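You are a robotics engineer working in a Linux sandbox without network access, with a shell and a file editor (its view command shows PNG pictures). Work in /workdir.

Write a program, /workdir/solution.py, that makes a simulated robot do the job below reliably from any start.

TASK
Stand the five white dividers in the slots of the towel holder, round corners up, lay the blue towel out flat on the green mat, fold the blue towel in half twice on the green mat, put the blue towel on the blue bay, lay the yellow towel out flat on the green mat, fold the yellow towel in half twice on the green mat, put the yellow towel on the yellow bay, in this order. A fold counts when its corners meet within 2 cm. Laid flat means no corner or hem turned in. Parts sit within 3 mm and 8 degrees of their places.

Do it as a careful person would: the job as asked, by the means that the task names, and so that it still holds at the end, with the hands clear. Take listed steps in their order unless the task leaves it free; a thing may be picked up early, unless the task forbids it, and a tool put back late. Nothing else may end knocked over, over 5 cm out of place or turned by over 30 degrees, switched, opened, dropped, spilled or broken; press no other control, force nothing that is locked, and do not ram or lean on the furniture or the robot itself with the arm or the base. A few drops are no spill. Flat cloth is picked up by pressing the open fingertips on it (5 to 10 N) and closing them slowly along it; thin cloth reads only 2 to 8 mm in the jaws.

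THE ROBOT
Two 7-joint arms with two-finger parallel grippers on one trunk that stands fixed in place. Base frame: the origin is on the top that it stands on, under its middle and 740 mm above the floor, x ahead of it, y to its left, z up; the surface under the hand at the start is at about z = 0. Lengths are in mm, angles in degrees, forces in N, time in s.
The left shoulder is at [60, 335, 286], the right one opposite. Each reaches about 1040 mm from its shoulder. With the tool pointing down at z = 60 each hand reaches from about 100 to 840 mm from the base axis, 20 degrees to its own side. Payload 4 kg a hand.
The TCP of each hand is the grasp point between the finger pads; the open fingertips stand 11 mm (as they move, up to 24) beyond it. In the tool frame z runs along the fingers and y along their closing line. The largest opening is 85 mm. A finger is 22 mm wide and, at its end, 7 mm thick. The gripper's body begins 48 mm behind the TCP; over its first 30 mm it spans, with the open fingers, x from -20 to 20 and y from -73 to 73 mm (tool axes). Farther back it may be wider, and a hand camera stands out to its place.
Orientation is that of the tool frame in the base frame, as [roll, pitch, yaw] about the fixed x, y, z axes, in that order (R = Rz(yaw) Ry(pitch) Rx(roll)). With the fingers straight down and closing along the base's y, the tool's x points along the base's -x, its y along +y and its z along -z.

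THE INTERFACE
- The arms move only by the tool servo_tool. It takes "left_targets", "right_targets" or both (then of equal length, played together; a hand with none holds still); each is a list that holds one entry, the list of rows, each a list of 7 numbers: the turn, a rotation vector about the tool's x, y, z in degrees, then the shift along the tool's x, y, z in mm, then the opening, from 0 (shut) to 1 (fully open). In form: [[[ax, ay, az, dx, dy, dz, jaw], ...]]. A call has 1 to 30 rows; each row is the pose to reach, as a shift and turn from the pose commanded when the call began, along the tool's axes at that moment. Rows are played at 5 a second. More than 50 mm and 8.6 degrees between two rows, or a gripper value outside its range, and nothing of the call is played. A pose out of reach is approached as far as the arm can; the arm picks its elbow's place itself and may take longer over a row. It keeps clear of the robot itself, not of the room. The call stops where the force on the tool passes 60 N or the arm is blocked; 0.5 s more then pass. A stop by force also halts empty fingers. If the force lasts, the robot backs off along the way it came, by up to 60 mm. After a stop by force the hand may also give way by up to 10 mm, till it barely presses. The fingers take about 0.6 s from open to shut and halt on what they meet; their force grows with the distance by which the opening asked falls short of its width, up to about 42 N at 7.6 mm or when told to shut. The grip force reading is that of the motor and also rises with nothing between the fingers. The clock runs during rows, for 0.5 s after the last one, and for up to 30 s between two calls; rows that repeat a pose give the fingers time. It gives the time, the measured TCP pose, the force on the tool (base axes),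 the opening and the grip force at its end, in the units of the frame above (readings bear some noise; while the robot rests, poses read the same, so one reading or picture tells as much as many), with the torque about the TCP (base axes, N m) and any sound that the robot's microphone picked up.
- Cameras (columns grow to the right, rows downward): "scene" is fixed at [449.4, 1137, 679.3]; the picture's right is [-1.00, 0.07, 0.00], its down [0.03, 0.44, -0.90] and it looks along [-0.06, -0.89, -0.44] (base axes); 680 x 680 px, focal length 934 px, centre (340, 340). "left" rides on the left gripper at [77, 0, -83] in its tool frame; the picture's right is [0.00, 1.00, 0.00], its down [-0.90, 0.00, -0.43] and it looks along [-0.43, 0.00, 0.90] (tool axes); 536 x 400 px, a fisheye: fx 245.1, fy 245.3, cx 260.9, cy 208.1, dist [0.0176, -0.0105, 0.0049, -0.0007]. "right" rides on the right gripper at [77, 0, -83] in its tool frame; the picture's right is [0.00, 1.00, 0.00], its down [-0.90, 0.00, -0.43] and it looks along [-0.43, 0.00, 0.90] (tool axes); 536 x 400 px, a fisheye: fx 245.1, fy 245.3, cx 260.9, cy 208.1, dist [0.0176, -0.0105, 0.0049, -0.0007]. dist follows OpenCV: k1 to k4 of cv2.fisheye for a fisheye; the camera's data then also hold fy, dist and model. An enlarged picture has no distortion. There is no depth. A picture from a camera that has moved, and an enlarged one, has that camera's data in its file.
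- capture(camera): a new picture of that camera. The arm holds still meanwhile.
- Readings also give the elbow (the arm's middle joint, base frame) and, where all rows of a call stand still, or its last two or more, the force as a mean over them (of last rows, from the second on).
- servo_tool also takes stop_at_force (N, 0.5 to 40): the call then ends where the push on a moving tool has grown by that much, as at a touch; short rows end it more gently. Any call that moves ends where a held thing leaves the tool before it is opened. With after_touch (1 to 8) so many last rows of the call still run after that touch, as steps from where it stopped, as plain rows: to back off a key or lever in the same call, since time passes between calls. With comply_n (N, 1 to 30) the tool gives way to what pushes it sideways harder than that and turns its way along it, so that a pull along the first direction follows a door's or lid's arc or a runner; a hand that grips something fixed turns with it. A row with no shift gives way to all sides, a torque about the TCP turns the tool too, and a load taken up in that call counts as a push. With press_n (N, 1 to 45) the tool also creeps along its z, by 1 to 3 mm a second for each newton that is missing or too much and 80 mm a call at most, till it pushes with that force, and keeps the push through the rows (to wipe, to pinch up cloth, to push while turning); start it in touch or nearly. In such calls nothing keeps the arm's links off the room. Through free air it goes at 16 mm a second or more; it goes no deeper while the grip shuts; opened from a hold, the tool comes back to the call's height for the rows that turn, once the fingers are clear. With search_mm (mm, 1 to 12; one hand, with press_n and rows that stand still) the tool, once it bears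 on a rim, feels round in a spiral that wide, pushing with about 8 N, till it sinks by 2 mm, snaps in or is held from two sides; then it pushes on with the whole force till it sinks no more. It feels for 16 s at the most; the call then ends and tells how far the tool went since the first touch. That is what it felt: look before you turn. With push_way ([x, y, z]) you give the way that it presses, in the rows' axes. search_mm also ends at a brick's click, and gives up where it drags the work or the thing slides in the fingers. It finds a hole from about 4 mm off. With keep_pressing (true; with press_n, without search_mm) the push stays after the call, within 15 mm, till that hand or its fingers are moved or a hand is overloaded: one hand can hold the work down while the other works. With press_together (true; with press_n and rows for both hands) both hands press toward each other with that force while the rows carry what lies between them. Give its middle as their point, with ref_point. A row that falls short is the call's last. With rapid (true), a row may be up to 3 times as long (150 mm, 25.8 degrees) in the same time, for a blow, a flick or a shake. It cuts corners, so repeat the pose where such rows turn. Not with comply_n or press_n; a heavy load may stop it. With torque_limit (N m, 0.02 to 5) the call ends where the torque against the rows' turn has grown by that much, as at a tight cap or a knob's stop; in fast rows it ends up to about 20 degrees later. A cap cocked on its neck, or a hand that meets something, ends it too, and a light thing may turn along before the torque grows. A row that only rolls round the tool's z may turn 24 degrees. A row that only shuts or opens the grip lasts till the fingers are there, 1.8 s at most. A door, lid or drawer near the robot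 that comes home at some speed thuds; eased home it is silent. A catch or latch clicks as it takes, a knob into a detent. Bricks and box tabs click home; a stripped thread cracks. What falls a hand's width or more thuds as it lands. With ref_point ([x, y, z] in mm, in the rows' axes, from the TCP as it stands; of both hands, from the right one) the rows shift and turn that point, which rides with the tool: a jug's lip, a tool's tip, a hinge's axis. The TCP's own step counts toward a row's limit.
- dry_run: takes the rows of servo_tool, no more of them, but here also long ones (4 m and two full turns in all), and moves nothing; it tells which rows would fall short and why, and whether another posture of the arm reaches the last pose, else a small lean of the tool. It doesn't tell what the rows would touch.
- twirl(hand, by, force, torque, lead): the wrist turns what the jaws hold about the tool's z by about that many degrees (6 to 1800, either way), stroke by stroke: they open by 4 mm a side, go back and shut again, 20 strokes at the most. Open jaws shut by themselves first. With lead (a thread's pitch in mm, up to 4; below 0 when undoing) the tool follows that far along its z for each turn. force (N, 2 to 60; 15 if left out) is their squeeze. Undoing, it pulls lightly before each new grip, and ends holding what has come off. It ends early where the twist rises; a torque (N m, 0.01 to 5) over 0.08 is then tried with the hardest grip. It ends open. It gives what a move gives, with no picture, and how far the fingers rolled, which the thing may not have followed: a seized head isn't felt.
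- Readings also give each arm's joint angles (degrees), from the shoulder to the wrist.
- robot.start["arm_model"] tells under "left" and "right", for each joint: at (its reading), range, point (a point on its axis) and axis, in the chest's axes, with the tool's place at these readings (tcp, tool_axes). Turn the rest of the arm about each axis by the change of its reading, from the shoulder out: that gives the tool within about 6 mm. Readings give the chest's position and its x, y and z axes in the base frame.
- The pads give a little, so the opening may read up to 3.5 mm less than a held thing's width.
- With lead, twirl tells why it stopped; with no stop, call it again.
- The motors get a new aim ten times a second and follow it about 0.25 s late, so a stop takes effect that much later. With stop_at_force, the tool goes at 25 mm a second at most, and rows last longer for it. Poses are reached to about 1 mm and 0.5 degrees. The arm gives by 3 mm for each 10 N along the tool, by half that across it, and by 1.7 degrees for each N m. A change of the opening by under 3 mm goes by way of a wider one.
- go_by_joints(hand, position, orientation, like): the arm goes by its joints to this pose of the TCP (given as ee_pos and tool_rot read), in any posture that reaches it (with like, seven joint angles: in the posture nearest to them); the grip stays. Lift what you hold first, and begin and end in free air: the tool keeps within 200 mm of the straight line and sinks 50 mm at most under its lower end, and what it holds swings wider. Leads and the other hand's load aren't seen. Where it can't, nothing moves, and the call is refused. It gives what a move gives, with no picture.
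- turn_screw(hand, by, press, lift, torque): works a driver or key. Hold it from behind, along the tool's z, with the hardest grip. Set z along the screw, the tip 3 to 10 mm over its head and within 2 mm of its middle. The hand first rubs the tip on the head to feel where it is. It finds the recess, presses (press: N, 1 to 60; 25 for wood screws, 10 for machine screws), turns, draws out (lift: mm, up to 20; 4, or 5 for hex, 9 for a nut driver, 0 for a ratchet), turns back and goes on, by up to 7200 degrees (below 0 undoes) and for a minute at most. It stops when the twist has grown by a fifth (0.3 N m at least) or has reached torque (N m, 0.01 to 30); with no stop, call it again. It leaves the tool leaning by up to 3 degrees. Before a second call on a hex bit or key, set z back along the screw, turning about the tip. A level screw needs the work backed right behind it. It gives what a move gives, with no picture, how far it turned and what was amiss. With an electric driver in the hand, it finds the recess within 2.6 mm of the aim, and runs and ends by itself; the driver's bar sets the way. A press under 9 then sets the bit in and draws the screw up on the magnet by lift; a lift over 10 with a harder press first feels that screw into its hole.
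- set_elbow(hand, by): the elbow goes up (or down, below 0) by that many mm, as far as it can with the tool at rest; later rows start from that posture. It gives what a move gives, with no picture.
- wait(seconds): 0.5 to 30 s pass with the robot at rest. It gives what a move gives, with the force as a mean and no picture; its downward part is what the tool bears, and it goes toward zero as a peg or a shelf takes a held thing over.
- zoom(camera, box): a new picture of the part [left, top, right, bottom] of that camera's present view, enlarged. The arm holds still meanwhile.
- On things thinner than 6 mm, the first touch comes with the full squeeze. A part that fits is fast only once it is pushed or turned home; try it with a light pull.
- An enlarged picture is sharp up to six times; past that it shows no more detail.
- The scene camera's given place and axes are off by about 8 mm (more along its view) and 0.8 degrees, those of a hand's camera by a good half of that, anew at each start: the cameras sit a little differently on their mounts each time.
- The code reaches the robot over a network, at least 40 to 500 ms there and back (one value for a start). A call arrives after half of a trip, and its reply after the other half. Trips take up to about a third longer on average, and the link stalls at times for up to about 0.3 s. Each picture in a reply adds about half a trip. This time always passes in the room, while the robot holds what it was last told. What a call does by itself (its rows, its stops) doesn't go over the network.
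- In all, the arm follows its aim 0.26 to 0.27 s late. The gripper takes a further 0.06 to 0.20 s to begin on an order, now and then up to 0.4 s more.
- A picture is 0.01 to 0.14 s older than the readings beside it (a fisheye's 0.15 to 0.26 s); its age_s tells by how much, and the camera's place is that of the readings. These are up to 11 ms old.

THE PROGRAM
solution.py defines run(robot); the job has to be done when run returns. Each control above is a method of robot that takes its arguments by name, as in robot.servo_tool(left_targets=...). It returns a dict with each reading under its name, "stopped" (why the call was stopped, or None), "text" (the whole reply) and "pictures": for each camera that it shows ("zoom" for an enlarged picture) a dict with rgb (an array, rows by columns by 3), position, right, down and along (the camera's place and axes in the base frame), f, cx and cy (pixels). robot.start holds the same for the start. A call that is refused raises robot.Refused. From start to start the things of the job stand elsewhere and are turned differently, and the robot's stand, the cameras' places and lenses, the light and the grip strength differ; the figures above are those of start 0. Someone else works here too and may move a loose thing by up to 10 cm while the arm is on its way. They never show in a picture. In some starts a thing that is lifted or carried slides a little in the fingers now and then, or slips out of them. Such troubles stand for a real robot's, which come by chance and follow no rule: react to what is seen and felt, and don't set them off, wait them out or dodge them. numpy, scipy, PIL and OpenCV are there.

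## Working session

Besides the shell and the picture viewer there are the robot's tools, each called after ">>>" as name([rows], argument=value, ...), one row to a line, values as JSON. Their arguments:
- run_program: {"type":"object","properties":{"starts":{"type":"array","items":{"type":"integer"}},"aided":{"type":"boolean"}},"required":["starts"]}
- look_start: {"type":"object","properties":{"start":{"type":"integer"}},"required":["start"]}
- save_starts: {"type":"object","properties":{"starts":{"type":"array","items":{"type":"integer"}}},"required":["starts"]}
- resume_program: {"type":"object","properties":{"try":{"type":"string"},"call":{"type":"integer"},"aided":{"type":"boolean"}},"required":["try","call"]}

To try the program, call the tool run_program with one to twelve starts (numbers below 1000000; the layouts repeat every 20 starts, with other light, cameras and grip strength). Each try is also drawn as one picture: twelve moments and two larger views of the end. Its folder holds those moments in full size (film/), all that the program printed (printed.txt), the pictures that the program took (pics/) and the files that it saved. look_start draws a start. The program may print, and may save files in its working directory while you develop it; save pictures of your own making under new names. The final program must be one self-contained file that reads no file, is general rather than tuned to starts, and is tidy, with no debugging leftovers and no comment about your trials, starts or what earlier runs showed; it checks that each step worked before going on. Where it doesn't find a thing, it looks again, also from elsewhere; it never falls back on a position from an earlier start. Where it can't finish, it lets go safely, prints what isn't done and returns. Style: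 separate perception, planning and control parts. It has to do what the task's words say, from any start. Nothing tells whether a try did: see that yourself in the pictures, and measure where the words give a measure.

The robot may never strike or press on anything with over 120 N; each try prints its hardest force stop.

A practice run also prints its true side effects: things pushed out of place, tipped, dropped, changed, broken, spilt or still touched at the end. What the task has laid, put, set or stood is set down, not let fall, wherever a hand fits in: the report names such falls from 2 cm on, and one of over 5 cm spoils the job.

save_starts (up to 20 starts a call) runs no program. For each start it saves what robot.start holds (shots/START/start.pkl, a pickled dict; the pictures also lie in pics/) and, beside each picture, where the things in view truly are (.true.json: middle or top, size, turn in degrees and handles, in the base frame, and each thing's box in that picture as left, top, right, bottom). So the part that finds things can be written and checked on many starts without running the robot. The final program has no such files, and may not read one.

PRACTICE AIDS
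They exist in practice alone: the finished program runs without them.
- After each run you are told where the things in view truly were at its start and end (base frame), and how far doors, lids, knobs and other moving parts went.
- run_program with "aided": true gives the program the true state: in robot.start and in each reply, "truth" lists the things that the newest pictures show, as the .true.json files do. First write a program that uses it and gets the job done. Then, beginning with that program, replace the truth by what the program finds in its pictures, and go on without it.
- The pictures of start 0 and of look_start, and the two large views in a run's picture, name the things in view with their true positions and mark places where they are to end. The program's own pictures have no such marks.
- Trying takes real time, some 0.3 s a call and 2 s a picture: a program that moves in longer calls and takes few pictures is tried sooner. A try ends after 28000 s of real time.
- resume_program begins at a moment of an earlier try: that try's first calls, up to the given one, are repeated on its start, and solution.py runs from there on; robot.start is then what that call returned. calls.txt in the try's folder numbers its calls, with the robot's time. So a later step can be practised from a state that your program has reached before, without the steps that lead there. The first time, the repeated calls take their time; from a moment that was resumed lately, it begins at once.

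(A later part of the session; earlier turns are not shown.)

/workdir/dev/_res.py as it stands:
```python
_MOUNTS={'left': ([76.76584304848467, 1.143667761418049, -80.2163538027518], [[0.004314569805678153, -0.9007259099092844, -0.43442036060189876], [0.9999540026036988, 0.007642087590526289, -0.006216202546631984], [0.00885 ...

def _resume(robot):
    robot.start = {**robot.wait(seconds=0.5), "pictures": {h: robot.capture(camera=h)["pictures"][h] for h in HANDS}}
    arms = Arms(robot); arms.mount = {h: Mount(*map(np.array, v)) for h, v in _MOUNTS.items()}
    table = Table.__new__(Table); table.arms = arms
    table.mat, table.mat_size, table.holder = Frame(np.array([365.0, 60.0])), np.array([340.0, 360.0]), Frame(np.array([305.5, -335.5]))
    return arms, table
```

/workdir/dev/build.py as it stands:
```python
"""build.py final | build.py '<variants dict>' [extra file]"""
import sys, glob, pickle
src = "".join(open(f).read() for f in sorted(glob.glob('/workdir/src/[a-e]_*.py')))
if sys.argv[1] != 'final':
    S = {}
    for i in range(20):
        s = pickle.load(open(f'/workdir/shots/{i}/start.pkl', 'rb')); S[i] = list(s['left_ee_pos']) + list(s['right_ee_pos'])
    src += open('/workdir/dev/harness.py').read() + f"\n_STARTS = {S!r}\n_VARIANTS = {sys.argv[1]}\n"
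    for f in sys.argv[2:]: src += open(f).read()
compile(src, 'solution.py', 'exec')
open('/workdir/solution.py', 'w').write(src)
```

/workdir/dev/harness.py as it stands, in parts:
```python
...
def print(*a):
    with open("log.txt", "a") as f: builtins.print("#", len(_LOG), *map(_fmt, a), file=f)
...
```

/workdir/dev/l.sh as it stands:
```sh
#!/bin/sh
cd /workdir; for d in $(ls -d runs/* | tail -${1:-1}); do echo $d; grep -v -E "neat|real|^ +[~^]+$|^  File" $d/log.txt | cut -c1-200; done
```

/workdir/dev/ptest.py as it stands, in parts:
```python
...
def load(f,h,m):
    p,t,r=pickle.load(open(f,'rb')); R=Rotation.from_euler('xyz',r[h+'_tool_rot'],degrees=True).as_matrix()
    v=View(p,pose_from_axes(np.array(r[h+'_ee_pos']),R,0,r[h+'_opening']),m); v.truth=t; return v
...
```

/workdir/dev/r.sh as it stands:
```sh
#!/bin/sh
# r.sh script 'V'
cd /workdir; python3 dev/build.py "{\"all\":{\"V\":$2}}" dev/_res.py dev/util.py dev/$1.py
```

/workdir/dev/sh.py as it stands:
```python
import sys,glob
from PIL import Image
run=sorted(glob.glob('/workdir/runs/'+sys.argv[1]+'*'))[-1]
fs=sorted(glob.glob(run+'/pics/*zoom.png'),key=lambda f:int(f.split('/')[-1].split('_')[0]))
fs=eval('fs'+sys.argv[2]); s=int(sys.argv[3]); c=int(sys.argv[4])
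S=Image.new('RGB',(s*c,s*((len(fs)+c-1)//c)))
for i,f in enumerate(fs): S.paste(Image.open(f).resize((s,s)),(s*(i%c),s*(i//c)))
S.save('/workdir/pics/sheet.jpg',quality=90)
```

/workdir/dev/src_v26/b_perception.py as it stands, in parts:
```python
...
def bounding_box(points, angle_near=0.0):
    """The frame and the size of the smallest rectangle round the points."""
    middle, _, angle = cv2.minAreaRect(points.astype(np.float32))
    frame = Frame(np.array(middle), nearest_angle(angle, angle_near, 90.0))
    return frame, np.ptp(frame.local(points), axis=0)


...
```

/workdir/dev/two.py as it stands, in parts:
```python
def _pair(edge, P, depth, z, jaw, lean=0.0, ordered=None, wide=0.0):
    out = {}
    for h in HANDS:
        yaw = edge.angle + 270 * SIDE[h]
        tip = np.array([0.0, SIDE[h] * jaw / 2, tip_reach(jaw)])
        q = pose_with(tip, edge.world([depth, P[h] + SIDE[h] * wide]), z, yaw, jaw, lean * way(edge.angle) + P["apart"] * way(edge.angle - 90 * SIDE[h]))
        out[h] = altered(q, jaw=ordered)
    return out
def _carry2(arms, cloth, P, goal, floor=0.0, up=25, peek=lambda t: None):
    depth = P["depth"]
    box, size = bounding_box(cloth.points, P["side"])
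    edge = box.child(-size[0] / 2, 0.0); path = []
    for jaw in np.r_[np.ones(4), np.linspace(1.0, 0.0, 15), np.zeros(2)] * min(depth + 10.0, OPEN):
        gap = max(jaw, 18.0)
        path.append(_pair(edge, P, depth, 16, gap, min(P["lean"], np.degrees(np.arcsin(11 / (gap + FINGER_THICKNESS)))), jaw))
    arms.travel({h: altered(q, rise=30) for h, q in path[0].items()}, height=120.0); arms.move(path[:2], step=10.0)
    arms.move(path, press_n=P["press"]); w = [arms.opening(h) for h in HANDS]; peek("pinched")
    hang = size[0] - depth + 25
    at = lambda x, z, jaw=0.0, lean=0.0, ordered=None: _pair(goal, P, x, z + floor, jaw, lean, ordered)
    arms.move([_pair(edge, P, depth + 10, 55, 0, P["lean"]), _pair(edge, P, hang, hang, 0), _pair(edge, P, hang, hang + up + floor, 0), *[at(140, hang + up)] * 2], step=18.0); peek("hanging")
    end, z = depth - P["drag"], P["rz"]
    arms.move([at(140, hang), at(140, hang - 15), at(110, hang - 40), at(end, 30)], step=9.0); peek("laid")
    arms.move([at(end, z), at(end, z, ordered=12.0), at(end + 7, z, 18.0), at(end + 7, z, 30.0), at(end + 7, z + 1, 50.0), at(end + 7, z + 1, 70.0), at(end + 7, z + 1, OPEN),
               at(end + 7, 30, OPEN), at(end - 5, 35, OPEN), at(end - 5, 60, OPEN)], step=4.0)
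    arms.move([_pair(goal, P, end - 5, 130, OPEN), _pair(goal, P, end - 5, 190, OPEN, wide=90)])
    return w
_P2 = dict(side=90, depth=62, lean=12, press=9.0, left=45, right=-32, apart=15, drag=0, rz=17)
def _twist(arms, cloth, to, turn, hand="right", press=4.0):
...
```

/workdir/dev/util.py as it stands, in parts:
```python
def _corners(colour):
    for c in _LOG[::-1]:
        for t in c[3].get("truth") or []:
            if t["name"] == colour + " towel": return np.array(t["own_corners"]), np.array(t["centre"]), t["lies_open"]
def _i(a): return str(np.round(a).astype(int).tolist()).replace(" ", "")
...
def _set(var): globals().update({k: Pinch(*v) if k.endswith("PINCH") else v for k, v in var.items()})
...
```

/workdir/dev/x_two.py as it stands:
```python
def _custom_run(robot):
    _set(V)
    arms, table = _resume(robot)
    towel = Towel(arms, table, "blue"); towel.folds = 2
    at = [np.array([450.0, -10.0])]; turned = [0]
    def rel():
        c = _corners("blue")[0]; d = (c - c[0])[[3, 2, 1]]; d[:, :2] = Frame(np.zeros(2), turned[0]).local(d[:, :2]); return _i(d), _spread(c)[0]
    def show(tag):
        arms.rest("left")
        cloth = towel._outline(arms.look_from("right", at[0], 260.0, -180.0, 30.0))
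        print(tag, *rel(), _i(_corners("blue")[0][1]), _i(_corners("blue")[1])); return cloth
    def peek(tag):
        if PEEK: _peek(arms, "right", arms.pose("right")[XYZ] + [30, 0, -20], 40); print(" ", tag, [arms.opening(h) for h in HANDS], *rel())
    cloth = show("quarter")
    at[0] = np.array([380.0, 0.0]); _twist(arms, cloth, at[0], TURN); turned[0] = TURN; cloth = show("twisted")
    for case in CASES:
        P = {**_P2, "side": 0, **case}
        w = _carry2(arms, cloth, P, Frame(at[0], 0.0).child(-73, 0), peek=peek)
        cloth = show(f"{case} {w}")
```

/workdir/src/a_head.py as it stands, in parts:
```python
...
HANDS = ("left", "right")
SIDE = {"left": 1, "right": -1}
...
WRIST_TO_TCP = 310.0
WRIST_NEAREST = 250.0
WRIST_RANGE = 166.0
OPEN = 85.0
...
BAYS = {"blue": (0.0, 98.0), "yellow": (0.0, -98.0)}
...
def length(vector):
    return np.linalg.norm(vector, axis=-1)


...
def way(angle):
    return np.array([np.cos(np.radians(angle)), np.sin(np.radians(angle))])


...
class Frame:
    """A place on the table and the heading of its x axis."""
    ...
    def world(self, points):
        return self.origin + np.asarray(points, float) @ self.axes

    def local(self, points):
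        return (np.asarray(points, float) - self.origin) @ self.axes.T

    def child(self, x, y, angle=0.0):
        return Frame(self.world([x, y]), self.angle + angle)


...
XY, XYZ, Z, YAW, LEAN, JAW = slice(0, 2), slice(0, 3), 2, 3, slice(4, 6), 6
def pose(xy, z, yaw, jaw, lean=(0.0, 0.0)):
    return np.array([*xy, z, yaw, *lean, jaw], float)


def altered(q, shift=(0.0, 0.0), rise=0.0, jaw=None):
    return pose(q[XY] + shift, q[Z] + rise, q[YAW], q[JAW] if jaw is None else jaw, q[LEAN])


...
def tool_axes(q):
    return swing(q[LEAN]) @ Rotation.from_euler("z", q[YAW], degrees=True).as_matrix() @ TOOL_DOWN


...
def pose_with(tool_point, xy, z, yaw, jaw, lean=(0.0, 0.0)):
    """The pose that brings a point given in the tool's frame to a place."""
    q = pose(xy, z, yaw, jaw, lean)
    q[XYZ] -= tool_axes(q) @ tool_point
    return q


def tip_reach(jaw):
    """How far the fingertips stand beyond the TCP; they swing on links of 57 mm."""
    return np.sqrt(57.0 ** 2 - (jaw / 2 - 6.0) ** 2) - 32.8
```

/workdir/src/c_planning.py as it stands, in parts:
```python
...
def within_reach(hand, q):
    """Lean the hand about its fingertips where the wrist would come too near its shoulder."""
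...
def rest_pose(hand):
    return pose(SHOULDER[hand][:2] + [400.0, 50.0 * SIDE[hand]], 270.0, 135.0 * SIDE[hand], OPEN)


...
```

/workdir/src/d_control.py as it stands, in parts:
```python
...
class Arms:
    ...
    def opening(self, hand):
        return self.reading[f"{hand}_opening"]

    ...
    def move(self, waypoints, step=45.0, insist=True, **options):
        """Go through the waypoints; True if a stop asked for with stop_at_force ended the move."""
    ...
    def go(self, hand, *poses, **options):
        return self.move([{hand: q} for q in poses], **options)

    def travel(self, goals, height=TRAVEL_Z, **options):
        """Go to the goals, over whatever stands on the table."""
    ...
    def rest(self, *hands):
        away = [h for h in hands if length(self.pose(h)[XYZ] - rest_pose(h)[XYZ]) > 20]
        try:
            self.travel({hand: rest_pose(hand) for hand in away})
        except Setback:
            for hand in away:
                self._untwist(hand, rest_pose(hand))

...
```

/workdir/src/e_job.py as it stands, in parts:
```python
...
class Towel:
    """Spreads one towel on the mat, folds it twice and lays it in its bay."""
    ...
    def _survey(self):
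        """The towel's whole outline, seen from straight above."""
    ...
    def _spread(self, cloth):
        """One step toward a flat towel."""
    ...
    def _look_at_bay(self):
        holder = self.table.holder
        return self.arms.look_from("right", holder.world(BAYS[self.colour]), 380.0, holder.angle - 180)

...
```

>>> resume_program(try="050_start13", call=111, aided=true)

```text
start 13: the program ran to its end; ended at 470 s after 70 calls; force stops 0; side effects: none; picture: runs/081_start13/film.png
truly, at the start (base frame, mm): white divider middle [625.0, -400.0, 44.0], turned 14.0 degrees; white divider middle [615.0, -359.0, 44.0], turned 14.0 degrees; white divider middle [604.0, -319.0, 44.0], turned 14.0 degrees; white divider middle [594.0, -278.0, 44.0], turned 14.0 degrees; white divider middle [583.0, -237.0, 44.0], turned 14.0 degrees; blue towel middle [281.0, 348.0, 23.0], its own corners [[221.0, 386.0, 3.0], [297.0, 330.0, 4.0], [364.0, 234.0, 12.0], [226.0, 411.0, 38.0]], 27% lying open; green mat top [365.0, 60.0, 0.0], turned -90.0 degrees; blue bay top [305.0, -237.0, 12.0], turned -90.0 degrees; yellow towel middle [481.0, 348.0, 23.0], its own corners [[421.0, 386.0, 3.0], [497.0, 330.0, 4.0], [566.0, 236.0, 12.0], [426.0, 409.0, 37.0]], 27% lying open; yellow bay top [305.0, -433.0, 12.0], turned -90.0 degrees; divider stand middle [604.0, -319.0, 9.0], turned 14.0 degrees; wooden towel holder middle [315.0, -335.0, 13.0], turned -90.0 degrees
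truly, at the end (base frame, mm): white divider middle [625.0, -400.0, 44.0], turned 14.0 degrees; white divider middle [615.0, -359.0, 44.0], turned 14.0 degrees; white divider middle [604.0, -319.0, 44.0], turned 14.0 degrees; white divider middle [594.0, -278.0, 44.0], turned 14.0 degrees; white divider middle [583.0, -237.0, 44.0], turned 14.0 degrees; blue towel middle [371.0, -4.0, 13.0], its own corners [[440.0, 42.0, 3.0], [429.0, 69.0, 18.0], [444.0, 57.0, 10.0], [452.0, 42.0, 9.0]], 27% lying open; green mat top [365.0, 60.0, 0.0], turned -90.0 degrees; blue bay top [305.0, -237.0, 12.0], turned -90.0 degrees; yellow towel middle [481.0, 348.0, 23.0], its own corners [[421.0, 386.0, 3.0], [497.0, 330.0, 4.0], [566.0, 236.0, 12.0], [426.0, 409.0, 37.0]], 27% lying open; yellow bay top [305.0, -433.0, 12.0], turned -90.0 degrees; wooden towel holder middle [315.0, -335.0, 13.0], turned -90.0 degrees
```

```bash
cd /workdir && sh dev/l.sh | sed 's/out of reach, approached as far as the arm can//'; python3 dev/sh.py 081 '[2:11]' 300 5 2>&1 | tail -1
```

```text
runs/081_start13
# 0 variant 19 {'V': {'PEEK': 1, 'TURN': 90, 'CASES': [{'depth': 52, 'left': 50, 'right': -40, 'drag': 15}, {'depth': 52, 'left': 50, 'right': -40, 'drag': 15}, {'depth': 52, 'left': 50, 'right': -40,
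# 7 quarter [[0,-7,6],[2,-1,11],[-1,0,18]] 7 [518,-73,21] [455,-12,13]
# 14 twisted [[-1,-7,7],[4,0,11],[-1,5,17]] 12 [444,65,20] [383,6,12]
# 19   pinched [18.0 14.3] [[-2,-7,10],[5,1,10],[1,8,17]] 15
# 22   hanging [12.5 12.6] [[-16,-24,8],[-7,-20,20],[-7,-31,38]] 31
# 25   laid [12.5 12.6] [[-21,-29,3],[0,-14,-2],[11,-2,9]] 41
# 33 {'depth': 52, 'left': 50, 'right': -40, 'drag': 15} [18.0, 14.3] [[-21,-27,4],[-1,-12,-1],[10,0,10]] 41 [425,67,15] [370,-2,15]
# 38   pinched [13.6 13.1] [[-21,-27,7],[0,-11,1],[10,3,12]] 43
# 41   hanging [9.7 12.3] [[-20,-36,6],[-11,-22,19],[4,-26,34]] 41
# 44   laid [9.7 12.3] [[-18,-38,-2],[2,-20,-5],[17,-7,5]] 46
# 51 {'depth': 52, 'left': 50, 'right': -40, 'drag': 15} [13.6, 13.1] [[-19,-37,-1],[3,-20,-4],[17,-7,5]] 46 [424,69,12] [368,-4,15]
# 56   pinched [11.1 14.9] [[-21,-37,-1],[2,-19,-4],[16,-6,5]] 48
# 59   hanging [9.0 13.7] [[0,-14,-4],[14,-4,19],[30,-11,45]] 31
# 62   laid [9.0 13.7] [[0,-12,6],[15,-6,7],[27,11,14]] 35
# 70 {'depth': 52, 'left': 50, 'right': -40, 'drag': 15} [11.1, 14.9] [[0,-12,6],[15,-4,7],[27,11,15]] 35 [429,69,18] [371,-4,13]
```

```bash
cd /workdir && sed -i 's/P\["apart"\] \* way/P["apart"][h == "right"] * way/; s/left=45, right=-32, apart=15/left=42, right=-22, apart=(24, 8)/' dev/two.py && cat > dev/x_two2.py <<'EOF'
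def _custom_run(robot):
    _set(V)
    arms, table = _resume(robot)
    towel = Towel(arms, table, "blue"); towel.folds = 2; towel.place = np.array([455.0, -12.0]); turned = [0]
    def rel():
        c = _corners("blue")[0]; d = (c - c[0])[[3, 2, 1]]; d[:, :2] = Frame(np.zeros(2), turned[0]).local(d[:, :2]); return _i(d), _spread(c)[0], _i(_corners("blue")[1])
    def peek(tag): print(" ", tag, [arms.opening(h) for h in HANDS], [_i(arms.reading[h + "_joint angles"]) for h in HANDS])
    cloth = towel._survey(); print(*rel())
    P = {**_P2, **CASE}
    _carry2(arms, cloth, P, table.holder.child(*BAYS[BAY]).child(-80, 0), 12.0, 95, peek=peek)
    turned[0] = -90; arms.rest("left"); towel.colour = BAY; towel._look_at_bay(); print(*rel()); peek("end")
EOF
cat dev/two.py dev/x_two2.py > dev/x_two_.py; sh dev/r.sh x_two_ '{"BAY":"yellow","CASE":{}}'
```

```text
(no output)
```

>>> resume_program(try="050_start13", call=111, aided=true)

```text
start 13: the program ran to its end; ended at 303 s after 8 calls; force stops 0; side effects: none; picture: runs/082_start13/film.png
truly, at the start (base frame, mm): white divider middle [625.0, -400.0, 44.0], turned 14.0 degrees; white divider middle [615.0, -359.0, 44.0], turned 14.0 degrees; white divider middle [604.0, -319.0, 44.0], turned 14.0 degrees; white divider middle [594.0, -278.0, 44.0], turned 14.0 degrees; white divider middle [583.0, -237.0, 44.0], turned 14.0 degrees; blue towel middle [281.0, 348.0, 23.0], its own corners [[221.0, 386.0, 3.0], [297.0, 330.0, 4.0], [364.0, 234.0, 12.0], [226.0, 411.0, 38.0]], 27% lying open; green mat top [365.0, 60.0, 0.0], turned -90.0 degrees; blue bay top [305.0, -237.0, 12.0], turned -90.0 degrees; yellow towel middle [481.0, 348.0, 23.0], its own corners [[421.0, 386.0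, 3.0], [497.0, 330.0, 4.0], [566.0, 236.0, 12.0], [426.0, 409.0, 37.0]], 27% lying open; yellow bay top [305.0, -433.0, 12.0], turned -90.0 degrees; divider stand middle [604.0, -319.0, 9.0], turned 14.0 degrees; wooden towel holder middle [315.0, -335.0, 13.0], turned -90.0 degrees
truly, at the end (base frame, mm): white divider middle [625.0, -400.0, 44.0], turned 14.0 degrees; white divider middle [615.0, -359.0, 44.0], turned 14.0 degrees; white divider middle [604.0, -319.0, 44.0], turned 14.0 degrees; white divider middle [594.0, -278.0, 44.0], turned 14.0 degrees; white divider middle [583.0, -237.0, 44.0], turned 14.0 degrees; blue towel middle [455.0, -12.0, 13.0], its own corners [[519.0, -73.0, 3.0], [518.0, -73.0, 21.0], [521.0, -74.0, 14.0], [519.0, -80.0, 9.0]], 27% lying open; green mat top [365.0, 60.0, 0.0], turned -90.0 degrees; blue bay top [305.0, -237.0, 12.0], turned -90.0 degrees; yellow towel middle [481.0, 348.0, 23.0], its own corners [[421.0, 386.0, 3.0], [497.0, 330.0, 4.0], [566.0, 236.0, 12.0], [426.0, 409.0, 37.0]], 27% lying open; yellow bay top [305.0, -433.0, 12.0], turned -90.0 degrees; divider stand middle [604.0, -319.0, 9.0], turned 14.0 degrees; wooden towel holder middle [315.0, -335.0, 13.0], turned -90.0 degrees
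```

```bash
cd /workdir && sed -i "s/| cut -c1-200/| sed 's,out of reach. approached as far as the arm can,,' | grep -v '^    ' | cut -c1-200/" dev/l.sh; sh dev/l.sh
```

```text
runs/082_start13
# 0 variant 19 {'V': {'BAY': 'yellow', 'CASE': {}}}
# 6 [[0,-7,6],[2,-1,11],[-1,0,18]] 7 [455,-12,13]
# 7 NOTE _custom_run/_carry2/travel [left hand : row 25 (row 25: the arm would meet the robot's body; short by 3.0 mm and 5.0 degrees)]
# 8 NOTE _custom_run/_carry2/travel [left hand : row 1 (row 1: the arm would meet the robot's body; short by 7.0 mm and 1.0 degrees)]
# 8 CRASH Traceback (most recent call last):
<run_path>.Setback: the left hand fell short of its goal
```

```bash
cd /workdir && python3 - <<'EOF'
import pickle,glob
s=pickle.load(open(glob.glob('shots/*/start.pkl')[0],'rb'))
print(str(s['arm_model']['left'])[:1500])
EOF
python3 dev/v.py calls 082 13 7 8 | cut -c1-400
```

```text
{'at': [-8.57, 12.69, -36.97, 87.42, 7.66, 82.41, 151.22], 'range': [[-175.0, 175.0], [-126.0, 126.0], [-175.0, 175.0], [2.0, 145.0], [-175.0, 175.0], [-117.0, 117.0], [-175.0, 175.0]], 'point': [[60.0, 330.0, -128.3], [59.2, 335.3, 0.0], [103.9, 348.5, 205.3], [146.7, 349.8, 411.4], [324.9, 244.9, 384.8], [416.9, 194.2, 370.9], [416.9, 194.1, 203.4]], 'axis': [[0.0, 0.0, -1.0], [-0.149, 0.9888, 0.0], [0.2172, 0.0327, 0.9756], [0.4611, 0.8775, -0.1321], [0.8693, -0.4765, -0.1315], [0.4807, 0.8769, 0.0001], [0.0005, -0.0002, -1.0]], 'slides': [False, False, False, False, False, False, False], 'tcp': [417.0, 194.0, 61.4], 'tool_axes': [[-1.0, -0.0008, -0.0005], [-0.0008, 1.0, -0.0002], [0.0005, -0.0002, -1.0]]}
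7 servo _custom_run/_carry2/travel  l 28 [402.1 -49.5 127.4] F [-0.2 -0.4 -0.6] o 73.6 r 28 [474.2 -66.3 126.2] F [ 0.2 -0.6 -0.2] o 73.2
8 servo _custom_run/_carry2/travel {'stop_at_force': 10.0} l 10 [402.2 -49.3 127.4] F [ 0.9  0.4 -0.6] o 85.1
```

```bash
cd /workdir && cat > dev/ik.py <<'EOF'
import sys; sys.path.insert(0,'/workdir/dev')
from off import *
M=pickle.load(open(glob.glob('/workdir/shots/*/start.pkl')[0],'rb'))['arm_model']
def fk(h,j):
    m=M[h]; R=np.eye(3); t=np.zeros(3); pts=[]
    for a,p,ax,v in zip(m['at'],m['point'],m['axis'],j):
        pts.append(R@p+t+[0,0,286]); r=Rotation.from_rotvec(np.array(ax)*(v-a),degrees=True).as_matrix(); t=t+R@(p-r@p); R=R@r
    return R@m['tcp']+t+[0,0,286],R@np.array(m['tool_axes']).T,pts
def ik(h,q,j0,j3=0):
    full=lambda x:np.r_[x[:2],j3,x[2:]]
    def e(x):
        p,R,_=fk(h,full(x)); return np.r_[p-q[XYZ],5*Rotation.from_matrix(R.T@tool_axes(q)).as_rotvec(degrees=True)]
    return full(least_squares(e,np.delete(j0,2)).x)
def follow(h,qs,j3=0):
    q0=rest_pose(h); j=ik(h,q0,np.array([0,20,0,100,0,60,50.]),j3); out=[]
    for q in qs:
        for s in np.linspace(0,1,12)[1:]: j=ik(h,within_reach(h,q0+(q-q0)*s),j,j3)
        out.append(j); q0=q
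    return out
if __name__=='__main__':
    exec(open('/workdir/dev/two.py').read())
    for ap in ((5,25),(15,15),(24,8)):
      P={**_P2,'apart':ap}
      for h,dy in (('left',0),('left',-360),('right',0)):
        mat=Frame(np.array([455.,-85]),90); b=Frame(np.array([228.,-237]),0); y=Frame(np.array([228.,-433]),0)
        qs=[_pair(f,P,d,z,0,l)[h]+[0,0,0,dy,0,0,0] for f,d,z,l in ((mat,62,16,12),(mat,108,200,0),(b,140,200,0),(b,62,30,0),(b,140,200,0),(y,140,200,0),(y,62,30,0))]
        print(ap,h,dy,*[np.round(j[4:]).astype(int).tolist() for i,j in enumerate(follow(h,qs)) if i!=4])
EOF
python3 dev/ik.py
```

```text
(5, 25) left 0 [14, 52, -242] [4, 60, -225] [-3, 73, -147] [-3, 44, -153] [-2, 98, -156] [-2, 96, -162]
(5, 25) left -360 [14, 52, 118] [4, 60, 135] [-3, 73, 213] [-3, 44, 207] [-2, 98, 204] [-2, 86, 199]
(5, 25) right 0 [-22, 72, -13] [-14, 107, -34] [-28, 60, -61] [-61, 27, -14] [-19, 73, -40] [-24, 42, -19]
(15, 15) left 0 [28, 44, -259] [15, 50, -237] [-10, 58, -140] [-15, 28, -140] [-7, 94, -155] [-6, 55, -157]
(15, 15) left -360 [28, 44, 101] [15, 50, 123] [-10, 58, 220] [-15, 28, 220] [-7, 94, 205] [-6, 55, 203]
(15, 15) right 0 [-21, 57, -12] [-9, 93, -34] [-18, 57, -77] [-50, 19, -38] [-13, 66, -49] [-22, 31, -27]
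(24, 8) left 0 [43, 41, -278] [29, 43, -254] [-21, 46, -129] [-46, 17, -107] [-12, 66, -149] [-15, 37, -148]
(24, 8) left -360 [43, 41, 82] [29, 43, 106] [-21, 46, 231] [-46, 17, 253] [-12, 66, 211] [-15, 37, 212]
(24, 8) right 0 [-20, 46, -12] [-5, 83, -36] [-10, 56, -89] [-34, 14, -63] [-8, 62, -57] [-16, 23, -38]
```

```bash
cd /workdir && python3 - <<'EOF'
s=open('dev/two.py').read()
s=s.replace('''        yaw = edge.angle + 270 * SIDE[h]
        tip = np.array([0.0, SIDE[h] * jaw / 2, tip_reach(jaw)])
        q = pose_with(tip, edge.world([depth, P[h] + SIDE[h] * wide]), z, yaw, jaw, lean * way(edge.angle) + P["apart"][h == "right"] * way(edge.angle - 90 * SIDE[h]))''',
'''        sense = -1 if P["side"] == 180 else 1; ahead = edge.angle - 90 + 90 * sense
        tip = np.array([0.0, sense * SIDE[h] * jaw / 2, tip_reach(jaw)])
        q = pose_with(tip, edge.world([depth, sense * (P[h] + SIDE[h] * wide)]), z, ahead + 270 * SIDE[h], jaw, lean * way(edge.angle) + P["apart"][h == "right"] * way(ahead - 90 * SIDE[h]))''')
s=s.replace('apart=(24, 8)','apart=(16, 16)')
open('dev/two.py','w').write(s)
s=open('dev/x_two.py').read()
s=s.replace('    at[0] = np.array([380.0, 0.0]);','    if TURN: at[0] = np.array([380.0, 0.0]);').replace('Frame(at[0], 0.0)','Frame(at[0], P["side"])')
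open('dev/x_two.py','w').write(s)
EOF
cat dev/two.py dev/x_two.py > dev/x_two_.py; sh dev/r.sh x_two_ '{"PEEK":1,"TURN":0,"CASES":[{"side":180,"left":35,"right":-24},{"side":180,"left":35,"right":-24},{"side":180,"left":35,"right":-24}]}'
```

```text
(no output)
```

>>> resume_program(try="050_start13", call=111, aided=true)

```text
start 13: the program ran to its end; ended at 445 s after 62 calls; force stops 0; side effects: none; picture: runs/083_start13/film.png
truly, at the start (base frame, mm): white divider middle [625.0, -400.0, 44.0], turned 14.0 degrees; white divider middle [615.0, -359.0, 44.0], turned 14.0 degrees; white divider middle [604.0, -319.0, 44.0], turned 14.0 degrees; white divider middle [594.0, -278.0, 44.0], turned 14.0 degrees; white divider middle [583.0, -237.0, 44.0], turned 14.0 degrees; blue towel middle [281.0, 348.0, 23.0], its own corners [[221.0, 386.0, 3.0], [297.0, 330.0, 4.0], [364.0, 234.0, 12.0], [226.0, 411.0, 38.0]], 27% lying open; green mat top [365.0, 60.0, 0.0], turned -90.0 degrees; blue bay top [305.0, -237.0, 12.0], turned -90.0 degrees; yellow towel middle [481.0, 348.0, 23.0], its own corners [[421.0, 386.0, 3.0], [497.0, 330.0, 4.0], [566.0, 236.0, 12.0], [426.0, 409.0, 37.0]], 27% lying open; yellow bay top [305.0, -433.0, 12.0], turned -90.0 degrees; divider stand middle [604.0, -319.0, 9.0], turned 14.0 degrees; wooden towel holder middle [315.0, -335.0, 13.0], turned -90.0 degrees
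truly, at the end (base frame, mm): white divider middle [625.0, -400.0, 44.0], turned 14.0 degrees; white divider middle [615.0, -359.0, 44.0], turned 14.0 degrees; white divider middle [604.0, -319.0, 44.0], turned 14.0 degrees; white divider middle [594.0, -278.0, 44.0], turned 14.0 degrees; white divider middle [583.0, -237.0, 44.0], turned 14.0 degrees; blue towel middle [451.0, -14.0, 11.0], its own corners [[518.0, -64.0, 3.0], [516.0, -71.0, 19.0], [513.0, -79.0, 13.0], [515.0, -81.0, 7.0]], 27% lying open; green mat top [365.0, 60.0, 0.0], turned -90.0 degrees; blue bay top [305.0, -237.0, 12.0], turned -90.0 degrees; yellow towel middle [481.0, 348.0, 23.0], its own corners [[421.0, 386.0, 3.0], [497.0, 330.0, 4.0], [566.0, 236.0, 12.0], [426.0, 409.0, 37.0]], 27% lying open; yellow bay top [305.0, -433.0, 12.0], turned -90.0 degrees; wooden towel holder middle [315.0, -335.0, 13.0], turned -90.0 degrees; divider stand middle [604.0, -319.0, 9.0], turned 14.0 degrees
```

```bash
cd /workdir && sh dev/l.sh; python3 dev/sh.py 083 '[1:11]' 300 5 2>&1 | tail -1
```

```text
runs/083_start13
# 0 variant 19 {'V': {'PEEK': 1, 'TURN': 0, 'CASES': [{'side': 180, 'left': 35, 'right': -24}, {'side': 180, 'left': 35, 'right': -24}, {'side': 180, 'left': 35, 'right': -24}]}}
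# 7 quarter [[0,-7,6],[2,-1,11],[-1,0,18]] 7 [518,-73,21] [455,-12,13]
# 12   pinched [15.2 16.8] [[10,-8,11],[8,-2,16],[4,0,43]] 12
# 15   hanging [14.7 14.7] [[-7,-15,21],[-10,-9,27],[-18,-7,56]] 19
# 18   laid [14.7 14.7] [[-6,-15,22],[-9,-9,29],[-17,-6,57]] 18
# 26 {'side': 180, 'left': 35, 'right': -24} [15.2, 16.8] [[-2,-14,4],[-3,-11,10],[-2,-5,16]] 14 [514,-75,19] [453,-14,12]
# 31   pinched [17.1 15.7] [[3,-16,20],[2,-13,27],[-2,-7,52]] 16
# 34   hanging [16.8 14.5] [[-1,-17,21],[-3,-14,29],[-13,-8,55]] 17
# 37   laid [16.8 14.5] [[-1,-18,21],[-3,-14,29],[-13,-8,56]] 18
# 44 {'side': 180, 'left': 35, 'right': -24} [17.1, 15.7] [[-1,-16,4],[-3,-14,10],[-3,-7,16]] 16 [514,-71,19] [451,-14,12]
# 49   pinched [16.7 16.7] [[15,-8,16],[16,-7,26],[8,-3,46]] 17
# 52   hanging [15.7 15.3] [[10,-10,14],[9,-7,24],[-3,-4,46]] 14
# 55   laid [15.7 15.3] [[11,-10,14],[9,-7,23],[-3,-4,45]] 15
# 62 {'side': 180, 'left': 35, 'right': -24} [16.7, 16.7] [[-3,-17,4],[-5,-15,10],[-2,-7,16]] 17 [516,-71,19] [451,-14,11]
```

```bash
cd /workdir && cat > dev/o_ik.py <<'EOF'
from ik import *
exec(open('/workdir/dev/two.py').read())
for ap in ((16,16),(22,10)):
  P={**_P2,'apart':ap}; h='left'
  for j3 in (0,-15,-30,30):
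    mat=Frame(np.array([455.,-85]),90); b=Frame(np.array([228.,-237]),0); y=Frame(np.array([228.,-433]),0)
    qs=[_pair(f,P,d,z,0,l)[h] for f,d,z,l in ((mat,62,16,12),(mat,108,200,0),(b,140,200,0),(b,62,30,0),(b,140,200,0),(y,140,200,0),(y,62,30,0))]
    q0=qs[0]; j=ik(h,q0,np.array([45,20,j3,110,-152,-44,-79.]),j3); out=[]
    for q in qs:
        for s in np.linspace(0,1,8)[1:]: j=ik(h,q0+(q-q0)*s,j,j3)
        out.append(j); q0=q
    print(ap,j3,*[np.round(j[4:]).astype(int).tolist() for i,j in enumerate(out) if i!=4],np.round(out[0][:4]),np.round(fk(h,out[0])[2][3]),np.round(fk(h,out[-1])[2][3]),round(out[-2][3]))
EOF
cd dev; python3 o_ik.py
```

```text
(16, 16) 0 [-150, -44, -81] [-164, -49, -59] [-191, -56, 41] [-197, -27, 42] [-187, -94, 25] [-186, -108, 18] [58. 46.  0. 96.] [225.  75. 578.] [205. -50. 178.] 0
(16, 16) -15 [-137, -49, -91] [-157, -51, -65] [-180, -56, 33] [-173, -26, 22] [-172, -94, 25] [-171, -108, 25] [ 49.  47. -15.  96.] [268. 102. 572.] [170. -63. 182.] 0
(16, 16) -30 [-126, -56, -99] [-150, -53, -72] [-168, -56, 24] [-149, -29, 2] [-157, -94, 25] [-156, -106, 32] [ 40.  51. -30.  95.] [312. 127. 555.] [136. -74. 194.] -1
(16, 16) 30 [-183, -39, -53] [-178, -48, -46] [-212, -61, 55] [-232, -37, 70] [-217, -94, 25] [-219, -58, 38] [77. 49. 30. 97.] [140.  21. 560.] [132. -48. 456.] 1
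(22, 10) 0 [-140, -41, -93] [-155, -45, -70] [-198, -48, 48] [-216, -19, 62] [-191, -71, 29] [-192, -40, 29] [ 61.  46.   0. 100.] [210.  67. 578.] [197.  -9. 494.] 32
(22, 10) -15 [-128, -48, -103] [-148, -47, -76] [-186, -47, 39] [-183, -16, 33] [-176, -70, 25] [-172, -40, 18] [ 52.  47. -15. 100.] [255.  91. 572.] [235.   5. 488.] 32
(22, 10) -30 [-118, -57, -110] [-142, -50, -82] [-173, -47, 29] [-146, -18, 0] [-162, -71, 20] [-153, -42, 7] [ 43.  51. -30.  99.] [302. 115. 555.] [271.  18. 473.] 31
(22, 10) 30 [-175, -34, -64] [-169, -42, -56] [-219, -55, 63] [-249, -34, 88] [-218, -74, 37] [-227, -48, 48] [ 80.  49.  30. 101.] [120.  16. 560.] [123. -39. 478.] 33
```

```bash
cd /workdir && sed -i 's/ahead + 270 \* SIDE\[h\]/ahead + (90 if h == "left" else -270)/; s/sense \* SIDE\[h\] \* jaw/-sense * jaw/' dev/two.py && cat > dev/x_two3.py <<'EOF'
def _custom_run(robot):
    arms, table = _resume(robot)
    arms.rest("left")
    for fr, z, Ls in ((Frame(np.array([455.0, -85.0]), 90.0), 60, ((28, 18), (25, 15), (22, 12), (25, 5), (18, 18))), (Frame(np.array([228.0, -237.0]), 0.0), 40, ((25, 15),)), (Frame(np.array([228.0, -433.0]), 0.0), 40, ((25, 15),))):
        for L in Ls:
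            P = dict(_P2, apart=L, left=20, right=-20)
            try:
                arms.travel(_pair(fr, P, 62, z, 85, wide=50), height=100.0)
                arms.move([_pair(fr, P, 62, z, 85)], step=6.0, insist=False)
            except Setback as e: pass
            t = {h: (lambda q: q[XYZ] + tool_axes(q)[:, 2] * tip_reach(85))(arms.pose(h)) for h in HANDS}
            print(L, length(t["left"] - t["right"]), _i(arms.reading["left_joint angles"]), _i(arms.reading["right_joint angles"]))
EOF
cat dev/two.py dev/x_two3.py > dev/x_two_.py; sh dev/r.sh x_two_ '{}'
```

```text
(no output)
```

>>> resume_program(try="050_start13", call=111, aided=true)

```text
start 13: the program ran to its end; ended at 341 s after 21 calls; force stops 0; side effects: pressed on wally- with the arm or base; picture: runs/084_start13/film.png
truly, at the start (base frame, mm): white divider middle [625.0, -400.0, 44.0], turned 14.0 degrees; white divider middle [615.0, -359.0, 44.0], turned 14.0 degrees; white divider middle [604.0, -319.0, 44.0], turned 14.0 degrees; white divider middle [594.0, -278.0, 44.0], turned 14.0 degrees; white divider middle [583.0, -237.0, 44.0], turned 14.0 degrees; blue towel middle [281.0, 348.0, 23.0], its own corners [[221.0, 386.0, 3.0], [297.0, 330.0, 4.0], [364.0, 234.0, 12.0], [226.0, 411.0, 38.0]], 27% lying open; green mat top [365.0, 60.0, 0.0], turned -90.0 degrees; blue bay top [305.0, -237.0, 12.0], turned -90.0 degrees; yellow towel middle [481.0, 348.0, 23.0], its own corners [[421.0, 386.0, 3.0], [497.0, 330.0, 4.0], [566.0, 236.0, 12.0], [426.0, 409.0, 37.0]], 27% lying open; yellow bay top [305.0, -433.0, 12.0], turned -90.0 degrees; divider stand middle [604.0, -319.0, 9.0], turned 14.0 degrees; wooden towel holder middle [315.0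, -335.0, 13.0], turned -90.0 degrees
truly, at the end (base frame, mm): white divider middle [625.0, -400.0, 44.0], turned 14.0 degrees; white divider middle [615.0, -359.0, 44.0], turned 14.0 degrees; white divider middle [604.0, -319.0, 44.0], turned 14.0 degrees; white divider middle [594.0, -278.0, 44.0], turned 14.0 degrees; white divider middle [583.0, -237.0, 44.0], turned 14.0 degrees; blue towel middle [455.0, -12.0, 13.0], its own corners [[519.0, -73.0, 3.0], [518.0, -73.0, 21.0], [521.0, -74.0, 14.0], [519.0, -80.0, 9.0]], 27% lying open; green mat top [365.0, 60.0, 0.0], turned -90.0 degrees; blue bay top [305.0, -237.0, 12.0], turned -90.0 degrees; yellow towel middle [481.0, 348.0, 23.0], its own corners [[421.0, 386.0, 3.0], [497.0, 330.0, 4.0], [566.0, 236.0, 12.0], [426.0, 409.0, 37.0]], 27% lying open; yellow bay top [305.0, -433.0, 12.0], turned -90.0 degrees; wooden towel holder middle [315.0, -335.0, 13.0], turned -90.0 degrees; divider stand middle [604.0, -319.0, 9.0], turned 14.0 degrees
```

```bash
cd /workdir && sh dev/l.sh
```

```text
runs/084_start13
# 0 variant 19 {'V': {}}
# 6 [28 18] 44.7 [83,45,33,106,6,20,-65] [28,51,2,75,-10,71,-22]
# 8 [25 15] 52.1 [82,44,32,105,5,21,-64] [28,50,2,77,-10,68,-22]
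# 10 [22 12] 59.7 [80,44,30,105,4,22,-63] [28,49,2,78,-9,66,-22]
# 12 [25 5] 62.8 [86,45,35,107,5,19,-67] [30,45,3,85,-7,58,-24]
# 15 [18 18] 58.8 [74,42,25,102,2,27,-57] [26,53,1,71,-10,75,-22]
# 16 NOTE _custom_run/travel [right hand : row 15 (row 15: joint 4 at its end (1 is at the shoulder); short by 11.0 mm and 3.0 degrees)]
# 19 [25 15] 55.1 [51,44,-19,109,13,4,14] [-47,50,-66,143,58,34,-156]
# 21 NOTE _custom_run/travel [the right upper arm leant on something, up to 178 N stopped in row 3 (right hand): the arm was blocked (upper arm on something outside); the commanded pose is now the mea
# 21 [25 15] 136.8 [64,59,-17,68,12,34,11] [-99,58,-75,129,58,56,-103]
```

```bash
cd /workdir && sed -i 's/WRIST_NEAREST = 250.0/WRIST_NEAREST = 266.0/' src/a_head.py && sed -i 's/left=42, right=-22, apart=(16, 16)/left=40, right=-26, apart=(23, 13)/; s/\*\[at(140, hang + up)\] \* 2\]/at(90, hang + up), at(135, hang + up)]/' dev/two.py && cat dev/two.py dev/x_two2.py > dev/x_two_.py; sh dev/r.sh x_two_ '{"BAY":"blue","CASE":{}}'
```

```text
(no output)
```

>>> resume_program(try="050_start13", call=111, aided=true)

```text
start 13: the program ran to its end; ended at 311 s after 10 calls; force stops 1, the hardest at 64 N; side effects: towel blue is still touched; picture: runs/085_start13/film.png
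truly, at the start (base frame, mm): white divider middle [625.0, -400.0, 44.0], turned 14.0 degrees; white divider middle [615.0, -359.0, 44.0], turned 14.0 degrees; white divider middle [604.0, -319.0, 44.0], turned 14.0 degrees; white divider middle [594.0, -278.0, 44.0], turned 14.0 degrees; white divider middle [583.0, -237.0, 44.0], turned 14.0 degrees; blue towel middle [281.0, 348.0, 23.0], its own corners [[221.0, 386.0, 3.0], [297.0, 330.0, 4.0], [364.0, 234.0, 12.0], [226.0, 411.0, 38.0]], 27% lying open; green mat top [365.0, 60.0, 0.0], turned -90.0 degrees; blue bay top [305.0, -237.0, 12.0], turned -90.0 degrees; yellow towel middle [481.0, 348.0, 23.0], its own corners [[421.0, 386.0, 3.0], [497.0, 330.0, 4.0], [566.0, 236.0, 12.0], [426.0, 409.0, 37.0]], 27% lying open; yellow bay top [305.0, -433.0, 12.0], turned -90.0 degrees; divider stand middle [604.0, -319.0, 9.0], turned 14.0 degrees; wooden towel holder middle [315.0, -335.0, 13.0], turned -90.0 degrees
truly, at the end (base frame, mm): white divider middle [625.0, -400.0, 44.0], turned 14.0 degrees; white divider middle [615.0, -359.0, 44.0], turned 14.0 degrees; white divider middle [604.0, -319.0, 44.0], turned 14.0 degrees; white divider middle [594.0, -278.0, 44.0], turned 14.0 degrees; white divider middle [583.0, -237.0, 44.0], turned 14.0 degrees; blue towel middle [456.0, 8.0, 51.0], its own corners [[506.0, -31.0, 67.0], [503.0, -19.0, 113.0], [512.0, -25.0, 99.0], [506.0, -30.0, 76.0]], 12% lying open; green mat top [365.0, 60.0, 0.0], turned -90.0 degrees; blue bay top [305.0, -237.0, 12.0], turned -90.0 degrees; yellow towel middle [481.0, 348.0, 23.0], its own corners [[421.0, 386.0, 3.0], [497.0, 330.0, 4.0], [566.0, 236.0, 12.0], [426.0, 409.0, 37.0]], 27% lying open; yellow bay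 top [305.0, -433.0, 12.0], turned -90.0 degrees; divider stand middle [604.0, -319.0, 9.0], turned 14.0 degrees; wooden towel holder middle [315.0, -335.0, 13.0], turned -90.0 degrees
```

```bash
cd /workdir && sh dev/l.sh; sh dev/r.sh x_two_ '{"BAY":"yellow","CASE":{"right":-20,"depth":56}}'
```

```text
runs/085_start13
# 0 variant 19 {'V': {'BAY': 'blue', 'CASE': {}}}
# 6 [[0,-7,6],[2,-1,11],[-1,0,18]] 7 [455,-12,13]
# 9   pinched [23.4 15.5] [[76,47,24,104,15,28,-74] [20,49,-6,89,-18,48,-13]]
# 10 NOTE _custom_run/_carry2 [stopped in row 6 (left hand): the force on the tool passed its limit at 64 N (the readings are from after the stop) (hand on the other arm); the commanded pose is now th
# 10 CRASH Traceback (most recent call last):
<run_path>.Setback: stopped in row 6 (left hand): the force on the tool passed its limit at 64 N (the readings are from after the stop) (hand on the other arm); the commanded pose is now the measured 
```

>>> resume_program(try="050_start13", call=111, aided=true)

```text
start 13: the program ran to its end; ended at 310 s after 10 calls; force stops 1, the hardest at 64 N; side effects: towel blue is still touched; picture: runs/086_start13/film.png
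truly, at the start (base frame, mm): white divider middle [625.0, -400.0, 44.0], turned 14.0 degrees; white divider middle [615.0, -359.0, 44.0], turned 14.0 degrees; white divider middle [604.0, -319.0, 44.0], turned 14.0 degrees; white divider middle [594.0, -278.0, 44.0], turned 14.0 degrees; white divider middle [583.0, -237.0, 44.0], turned 14.0 degrees; blue towel middle [281.0, 348.0, 23.0], its own corners [[221.0, 386.0, 3.0], [297.0, 330.0, 4.0], [364.0, 234.0, 12.0], [226.0, 411.0, 38.0]], 27% lying open; green mat top [365.0, 60.0, 0.0], turned -90.0 degrees; blue bay top [305.0, -237.0, 12.0], turned -90.0 degrees; yellow towel middle [481.0, 348.0, 23.0], its own corners [[421.0, 386.0, 3.0], [497.0, 330.0, 4.0], [566.0, 236.0, 12.0], [426.0, 409.0, 37.0]], 27% lying open; yellow bay top [305.0, -433.0, 12.0], turned -90.0 degrees; divider stand middle [604.0, -319.0, 9.0], turned 14.0 degrees; wooden towel holder middle [315.0, -335.0, 13.0], turned -90.0 degrees
truly, at the end (base frame, mm): white divider middle [625.0, -400.0, 44.0], turned 14.0 degrees; white divider middle [615.0, -359.0, 44.0], turned 14.0 degrees; white divider middle [604.0, -319.0, 44.0], turned 14.0 degrees; white divider middle [594.0, -278.0, 44.0], turned 14.0 degrees; white divider middle [583.0, -237.0, 44.0], turned 14.0 degrees; blue towel middle [451.0, 7.0, 47.0], its own corners [[506.0, -27.0, 56.0], [501.0, -17.0, 112.0], [504.0, -21.0, 107.0], [504.0, -31.0, 75.0]], 14% lying open; green mat top [365.0, 60.0, 0.0], turned -90.0 degrees; blue bay top [305.0, -237.0, 12.0], turned -90.0 degrees; yellow towel middle [481.0, 348.0, 23.0], its own corners [[421.0, 386.0, 3.0], [497.0, 330.0, 4.0], [566.0, 236.0, 12.0], [426.0, 409.0, 37.0]], 27% lying open; yellow bay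 top [305.0, -433.0, 12.0], turned -90.0 degrees; divider stand middle [604.0, -319.0, 9.0], turned 14.0 degrees; wooden towel holder middle [315.0, -335.0, 13.0], turned -90.0 degrees
```

```bash
cd /workdir && sh dev/l.sh
```

```text
runs/086_start13
# 0 variant 19 {'V': {'BAY': 'yellow', 'CASE': {'right': -20, 'depth': 56}}}
# 6 [[0,-7,6],[2,-1,11],[-1,0,18]] 7 [455,-12,13]
# 9   pinched [22.3 15.4] [[76,47,24,103,15,29,-74] [20,49,-6,90,-18,47,-13]]
# 10 NOTE _custom_run/_carry2 [stopped in row 6 (left hand): the force on the tool passed its limit at 64 N (the readings are from after the stop) (hand on the other arm); the commanded pose is now th
# 10 CRASH Traceback (most recent call last):
<run_path>.Setback: stopped in row 6 (left hand): the force on the tool passed its limit at 64 N (the readings are from after the stop) (hand on the other arm); the commanded pose is now the measured 
```

```bash
cd /workdir && sed -i 's/ahead + (90 if h == "left" else -270)/ahead + 270 * SIDE[h]/; s/-sense \* jaw/sense * SIDE[h] * jaw/' dev/two.py && cat > dev/x_tw.py <<'EOF'
def _custom_run(robot):
    _set(V)
    arms, table = _resume(robot)
    towel = Towel(arms, table, "blue"); towel.folds = 2; towel.place = np.array([455.0, -12.0]); turned = 0; hand = "left"
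    def rel():
        c = _corners("blue")[0]; d = (c - c[0])[[3, 2, 1]]; d[:, :2] = Frame(np.zeros(2), turned).local(d[:, :2]); return _i(d), _spread(c)[0], _i(_corners("blue")[1])
    cloth = towel._survey(); print(*rel())
    for i, (x, y, ang, press, step) in enumerate(CASES):
        box, _ = bounding_box(cloth.points, turned)
        turned = -90 - turned; to = Frame(np.array([400.0, 20.0] if turned else [440.0, 0.0]), turned)
        at = lambda f: pose(f.world([x, y]), 15 + tip_reach(OPEN), f.angle + ang + 90, OPEN)
        q, end = at(box), at(to)
        arms.travel({hand: altered(q, rise=30)}, height=60.0); arms.go(hand, q, step=10.0)
        arms.go(hand, q, q, q, *[q + (end - q) * s for s in np.linspace(0, 1, step)], end, press_n=press)
        arms.go(hand, altered(end, rise=60), step=15.0)
        towel.place = to.origin; cloth = towel._survey(); print((x, y, ang, press, step), *rel(), bounding_box(cloth.points, turned)[0].angle)
EOF
sh dev/r.sh x_tw '{"CASES":[[15,-15,135,4,20],[15,-15,135,4,20],[15,-15,135,8,20],[15,-15,135,8,20],[0,0,135,4,20],[0,0,135,4,20],[0,0,45,4,20],[0,0,45,4,20],[0,0,45,8,20],[0,0,45,8,20]]}'
```

```text
(no output)
```

>>> resume_program(try="050_start13", call=111, aided=true)

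```text
start 13: the program ran to its end; ended at 473 s after 76 calls; force stops 0; side effects: none; picture: runs/087_start13/film.png
truly, at the start (base frame, mm): white divider middle [625.0, -400.0, 44.0], turned 14.0 degrees; white divider middle [615.0, -359.0, 44.0], turned 14.0 degrees; white divider middle [604.0, -319.0, 44.0], turned 14.0 degrees; white divider middle [594.0, -278.0, 44.0], turned 14.0 degrees; white divider middle [583.0, -237.0, 44.0], turned 14.0 degrees; blue towel middle [281.0, 348.0, 23.0], its own corners [[221.0, 386.0, 3.0], [297.0, 330.0, 4.0], [364.0, 234.0, 12.0], [226.0, 411.0, 38.0]], 27% lying open; green mat top [365.0, 60.0, 0.0], turned -90.0 degrees; blue bay top [305.0, -237.0, 12.0], turned -90.0 degrees; yellow towel middle [481.0, 348.0, 23.0], its own corners [[421.0, 386.0, 3.0], [497.0, 330.0, 4.0], [566.0, 236.0, 12.0], [426.0, 409.0, 37.0]], 27% lying open; yellow bay top [305.0, -433.0, 12.0], turned -90.0 degrees; divider stand middle [604.0, -319.0, 9.0], turned 14.0 degrees; wooden towel holder middle [315.0, -335.0, 13.0], turned -90.0 degrees
truly, at the end (base frame, mm): white divider middle [625.0, -400.0, 44.0], turned 14.0 degrees; white divider middle [615.0, -359.0, 44.0], turned 14.0 degrees; white divider middle [604.0, -319.0, 44.0], turned 14.0 degrees; white divider middle [594.0, -278.0, 44.0], turned 14.0 degrees; white divider middle [583.0, -237.0, 44.0], turned 14.0 degrees; blue towel middle [442.0, -5.0, 12.0], its own corners [[502.0, -72.0, 3.0], [499.0, -67.0, 20.0], [502.0, -74.0, 14.0], [497.0, -83.0, 12.0]], 27% lying open; green mat top [365.0, 60.0, 0.0], turned -90.0 degrees; blue bay top [305.0, -237.0, 12.0], turned -90.0 degrees; yellow towel middle [481.0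, 348.0, 23.0], its own corners [[421.0, 386.0, 3.0], [497.0, 330.0, 4.0], [566.0, 236.0, 12.0], [426.0, 409.0, 37.0]], 27% lying open; yellow bay top [305.0, -433.0, 12.0], turned -90.0 degrees; wooden towel holder middle [315.0, -335.0, 13.0], turned -90.0 degrees; divider stand middle [604.0, -319.0, 9.0], turned 14.0 degrees
```

```bash
cd /workdir && sh dev/l.sh
```

```text
runs/087_start13
# 0 variant 19 {'V': {'CASES': [[15, -15, 135, 4, 20], [15, -15, 135, 4, 20], [15, -15, 135, 8, 20], [15, -15, 135, 8, 20], [0, 0, 135, 4, 20], [0, 0, 135, 4, 20], [0, 0, 45, 4, 20], [0, 0, 45, 4, 20]
# 6 [[0,-7,6],[2,-1,11],[-1,0,18]] 7 [455,-12,13]
# 13 [15 -15 135 4 20] [[-1,-7,7],[1,-1,12],[-3,-1,18]] 7 [398,16,12] -85.6
# 20 [15 -15 135 4 20] [[-2,-6,7],[3,0,11],[-1,1,17]] 7 [442,0,12] -4.4
# 27 [15 -15 135 8 20] [[-1,-7,7],[2,0,11],[-2,0,17]] 7 [397,19,12] -85.4
# 34 [15 -15 135 8 20] [[-3,-7,9],[3,-1,11],[0,-1,17]] 8 [441,1,12] -5.3
# 41 [0 0 135 4 20] [[-2,-8,6],[0,-2,11],[-3,-3,18]] 8 [397,17,12] -86.9
# 48 [0 0 135 4 20] [[-3,-9,7],[1,-2,11],[-1,0,17]] 9 [441,-2,12] -3.4
# 55 [0 0 45 4 20] [[-3,-9,7],[0,-2,11],[-2,-1,17]] 9 [398,16,12] -88.4
# 62 [0 0 45 4 20] [[-4,-9,8],[1,-2,11],[0,4,17]] 13 [444,-2,12] -3.3
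# 69 [0 0 45 8 20] [[-3,-11,7],[0,-3,11],[-4,1,17]] 12 [401,14,12] -85.1
# 76 [0 0 45 8 20] [[-5,-11,9],[0,-2,11],[-3,5,17]] 16 [442,-5,12] -4.8
```

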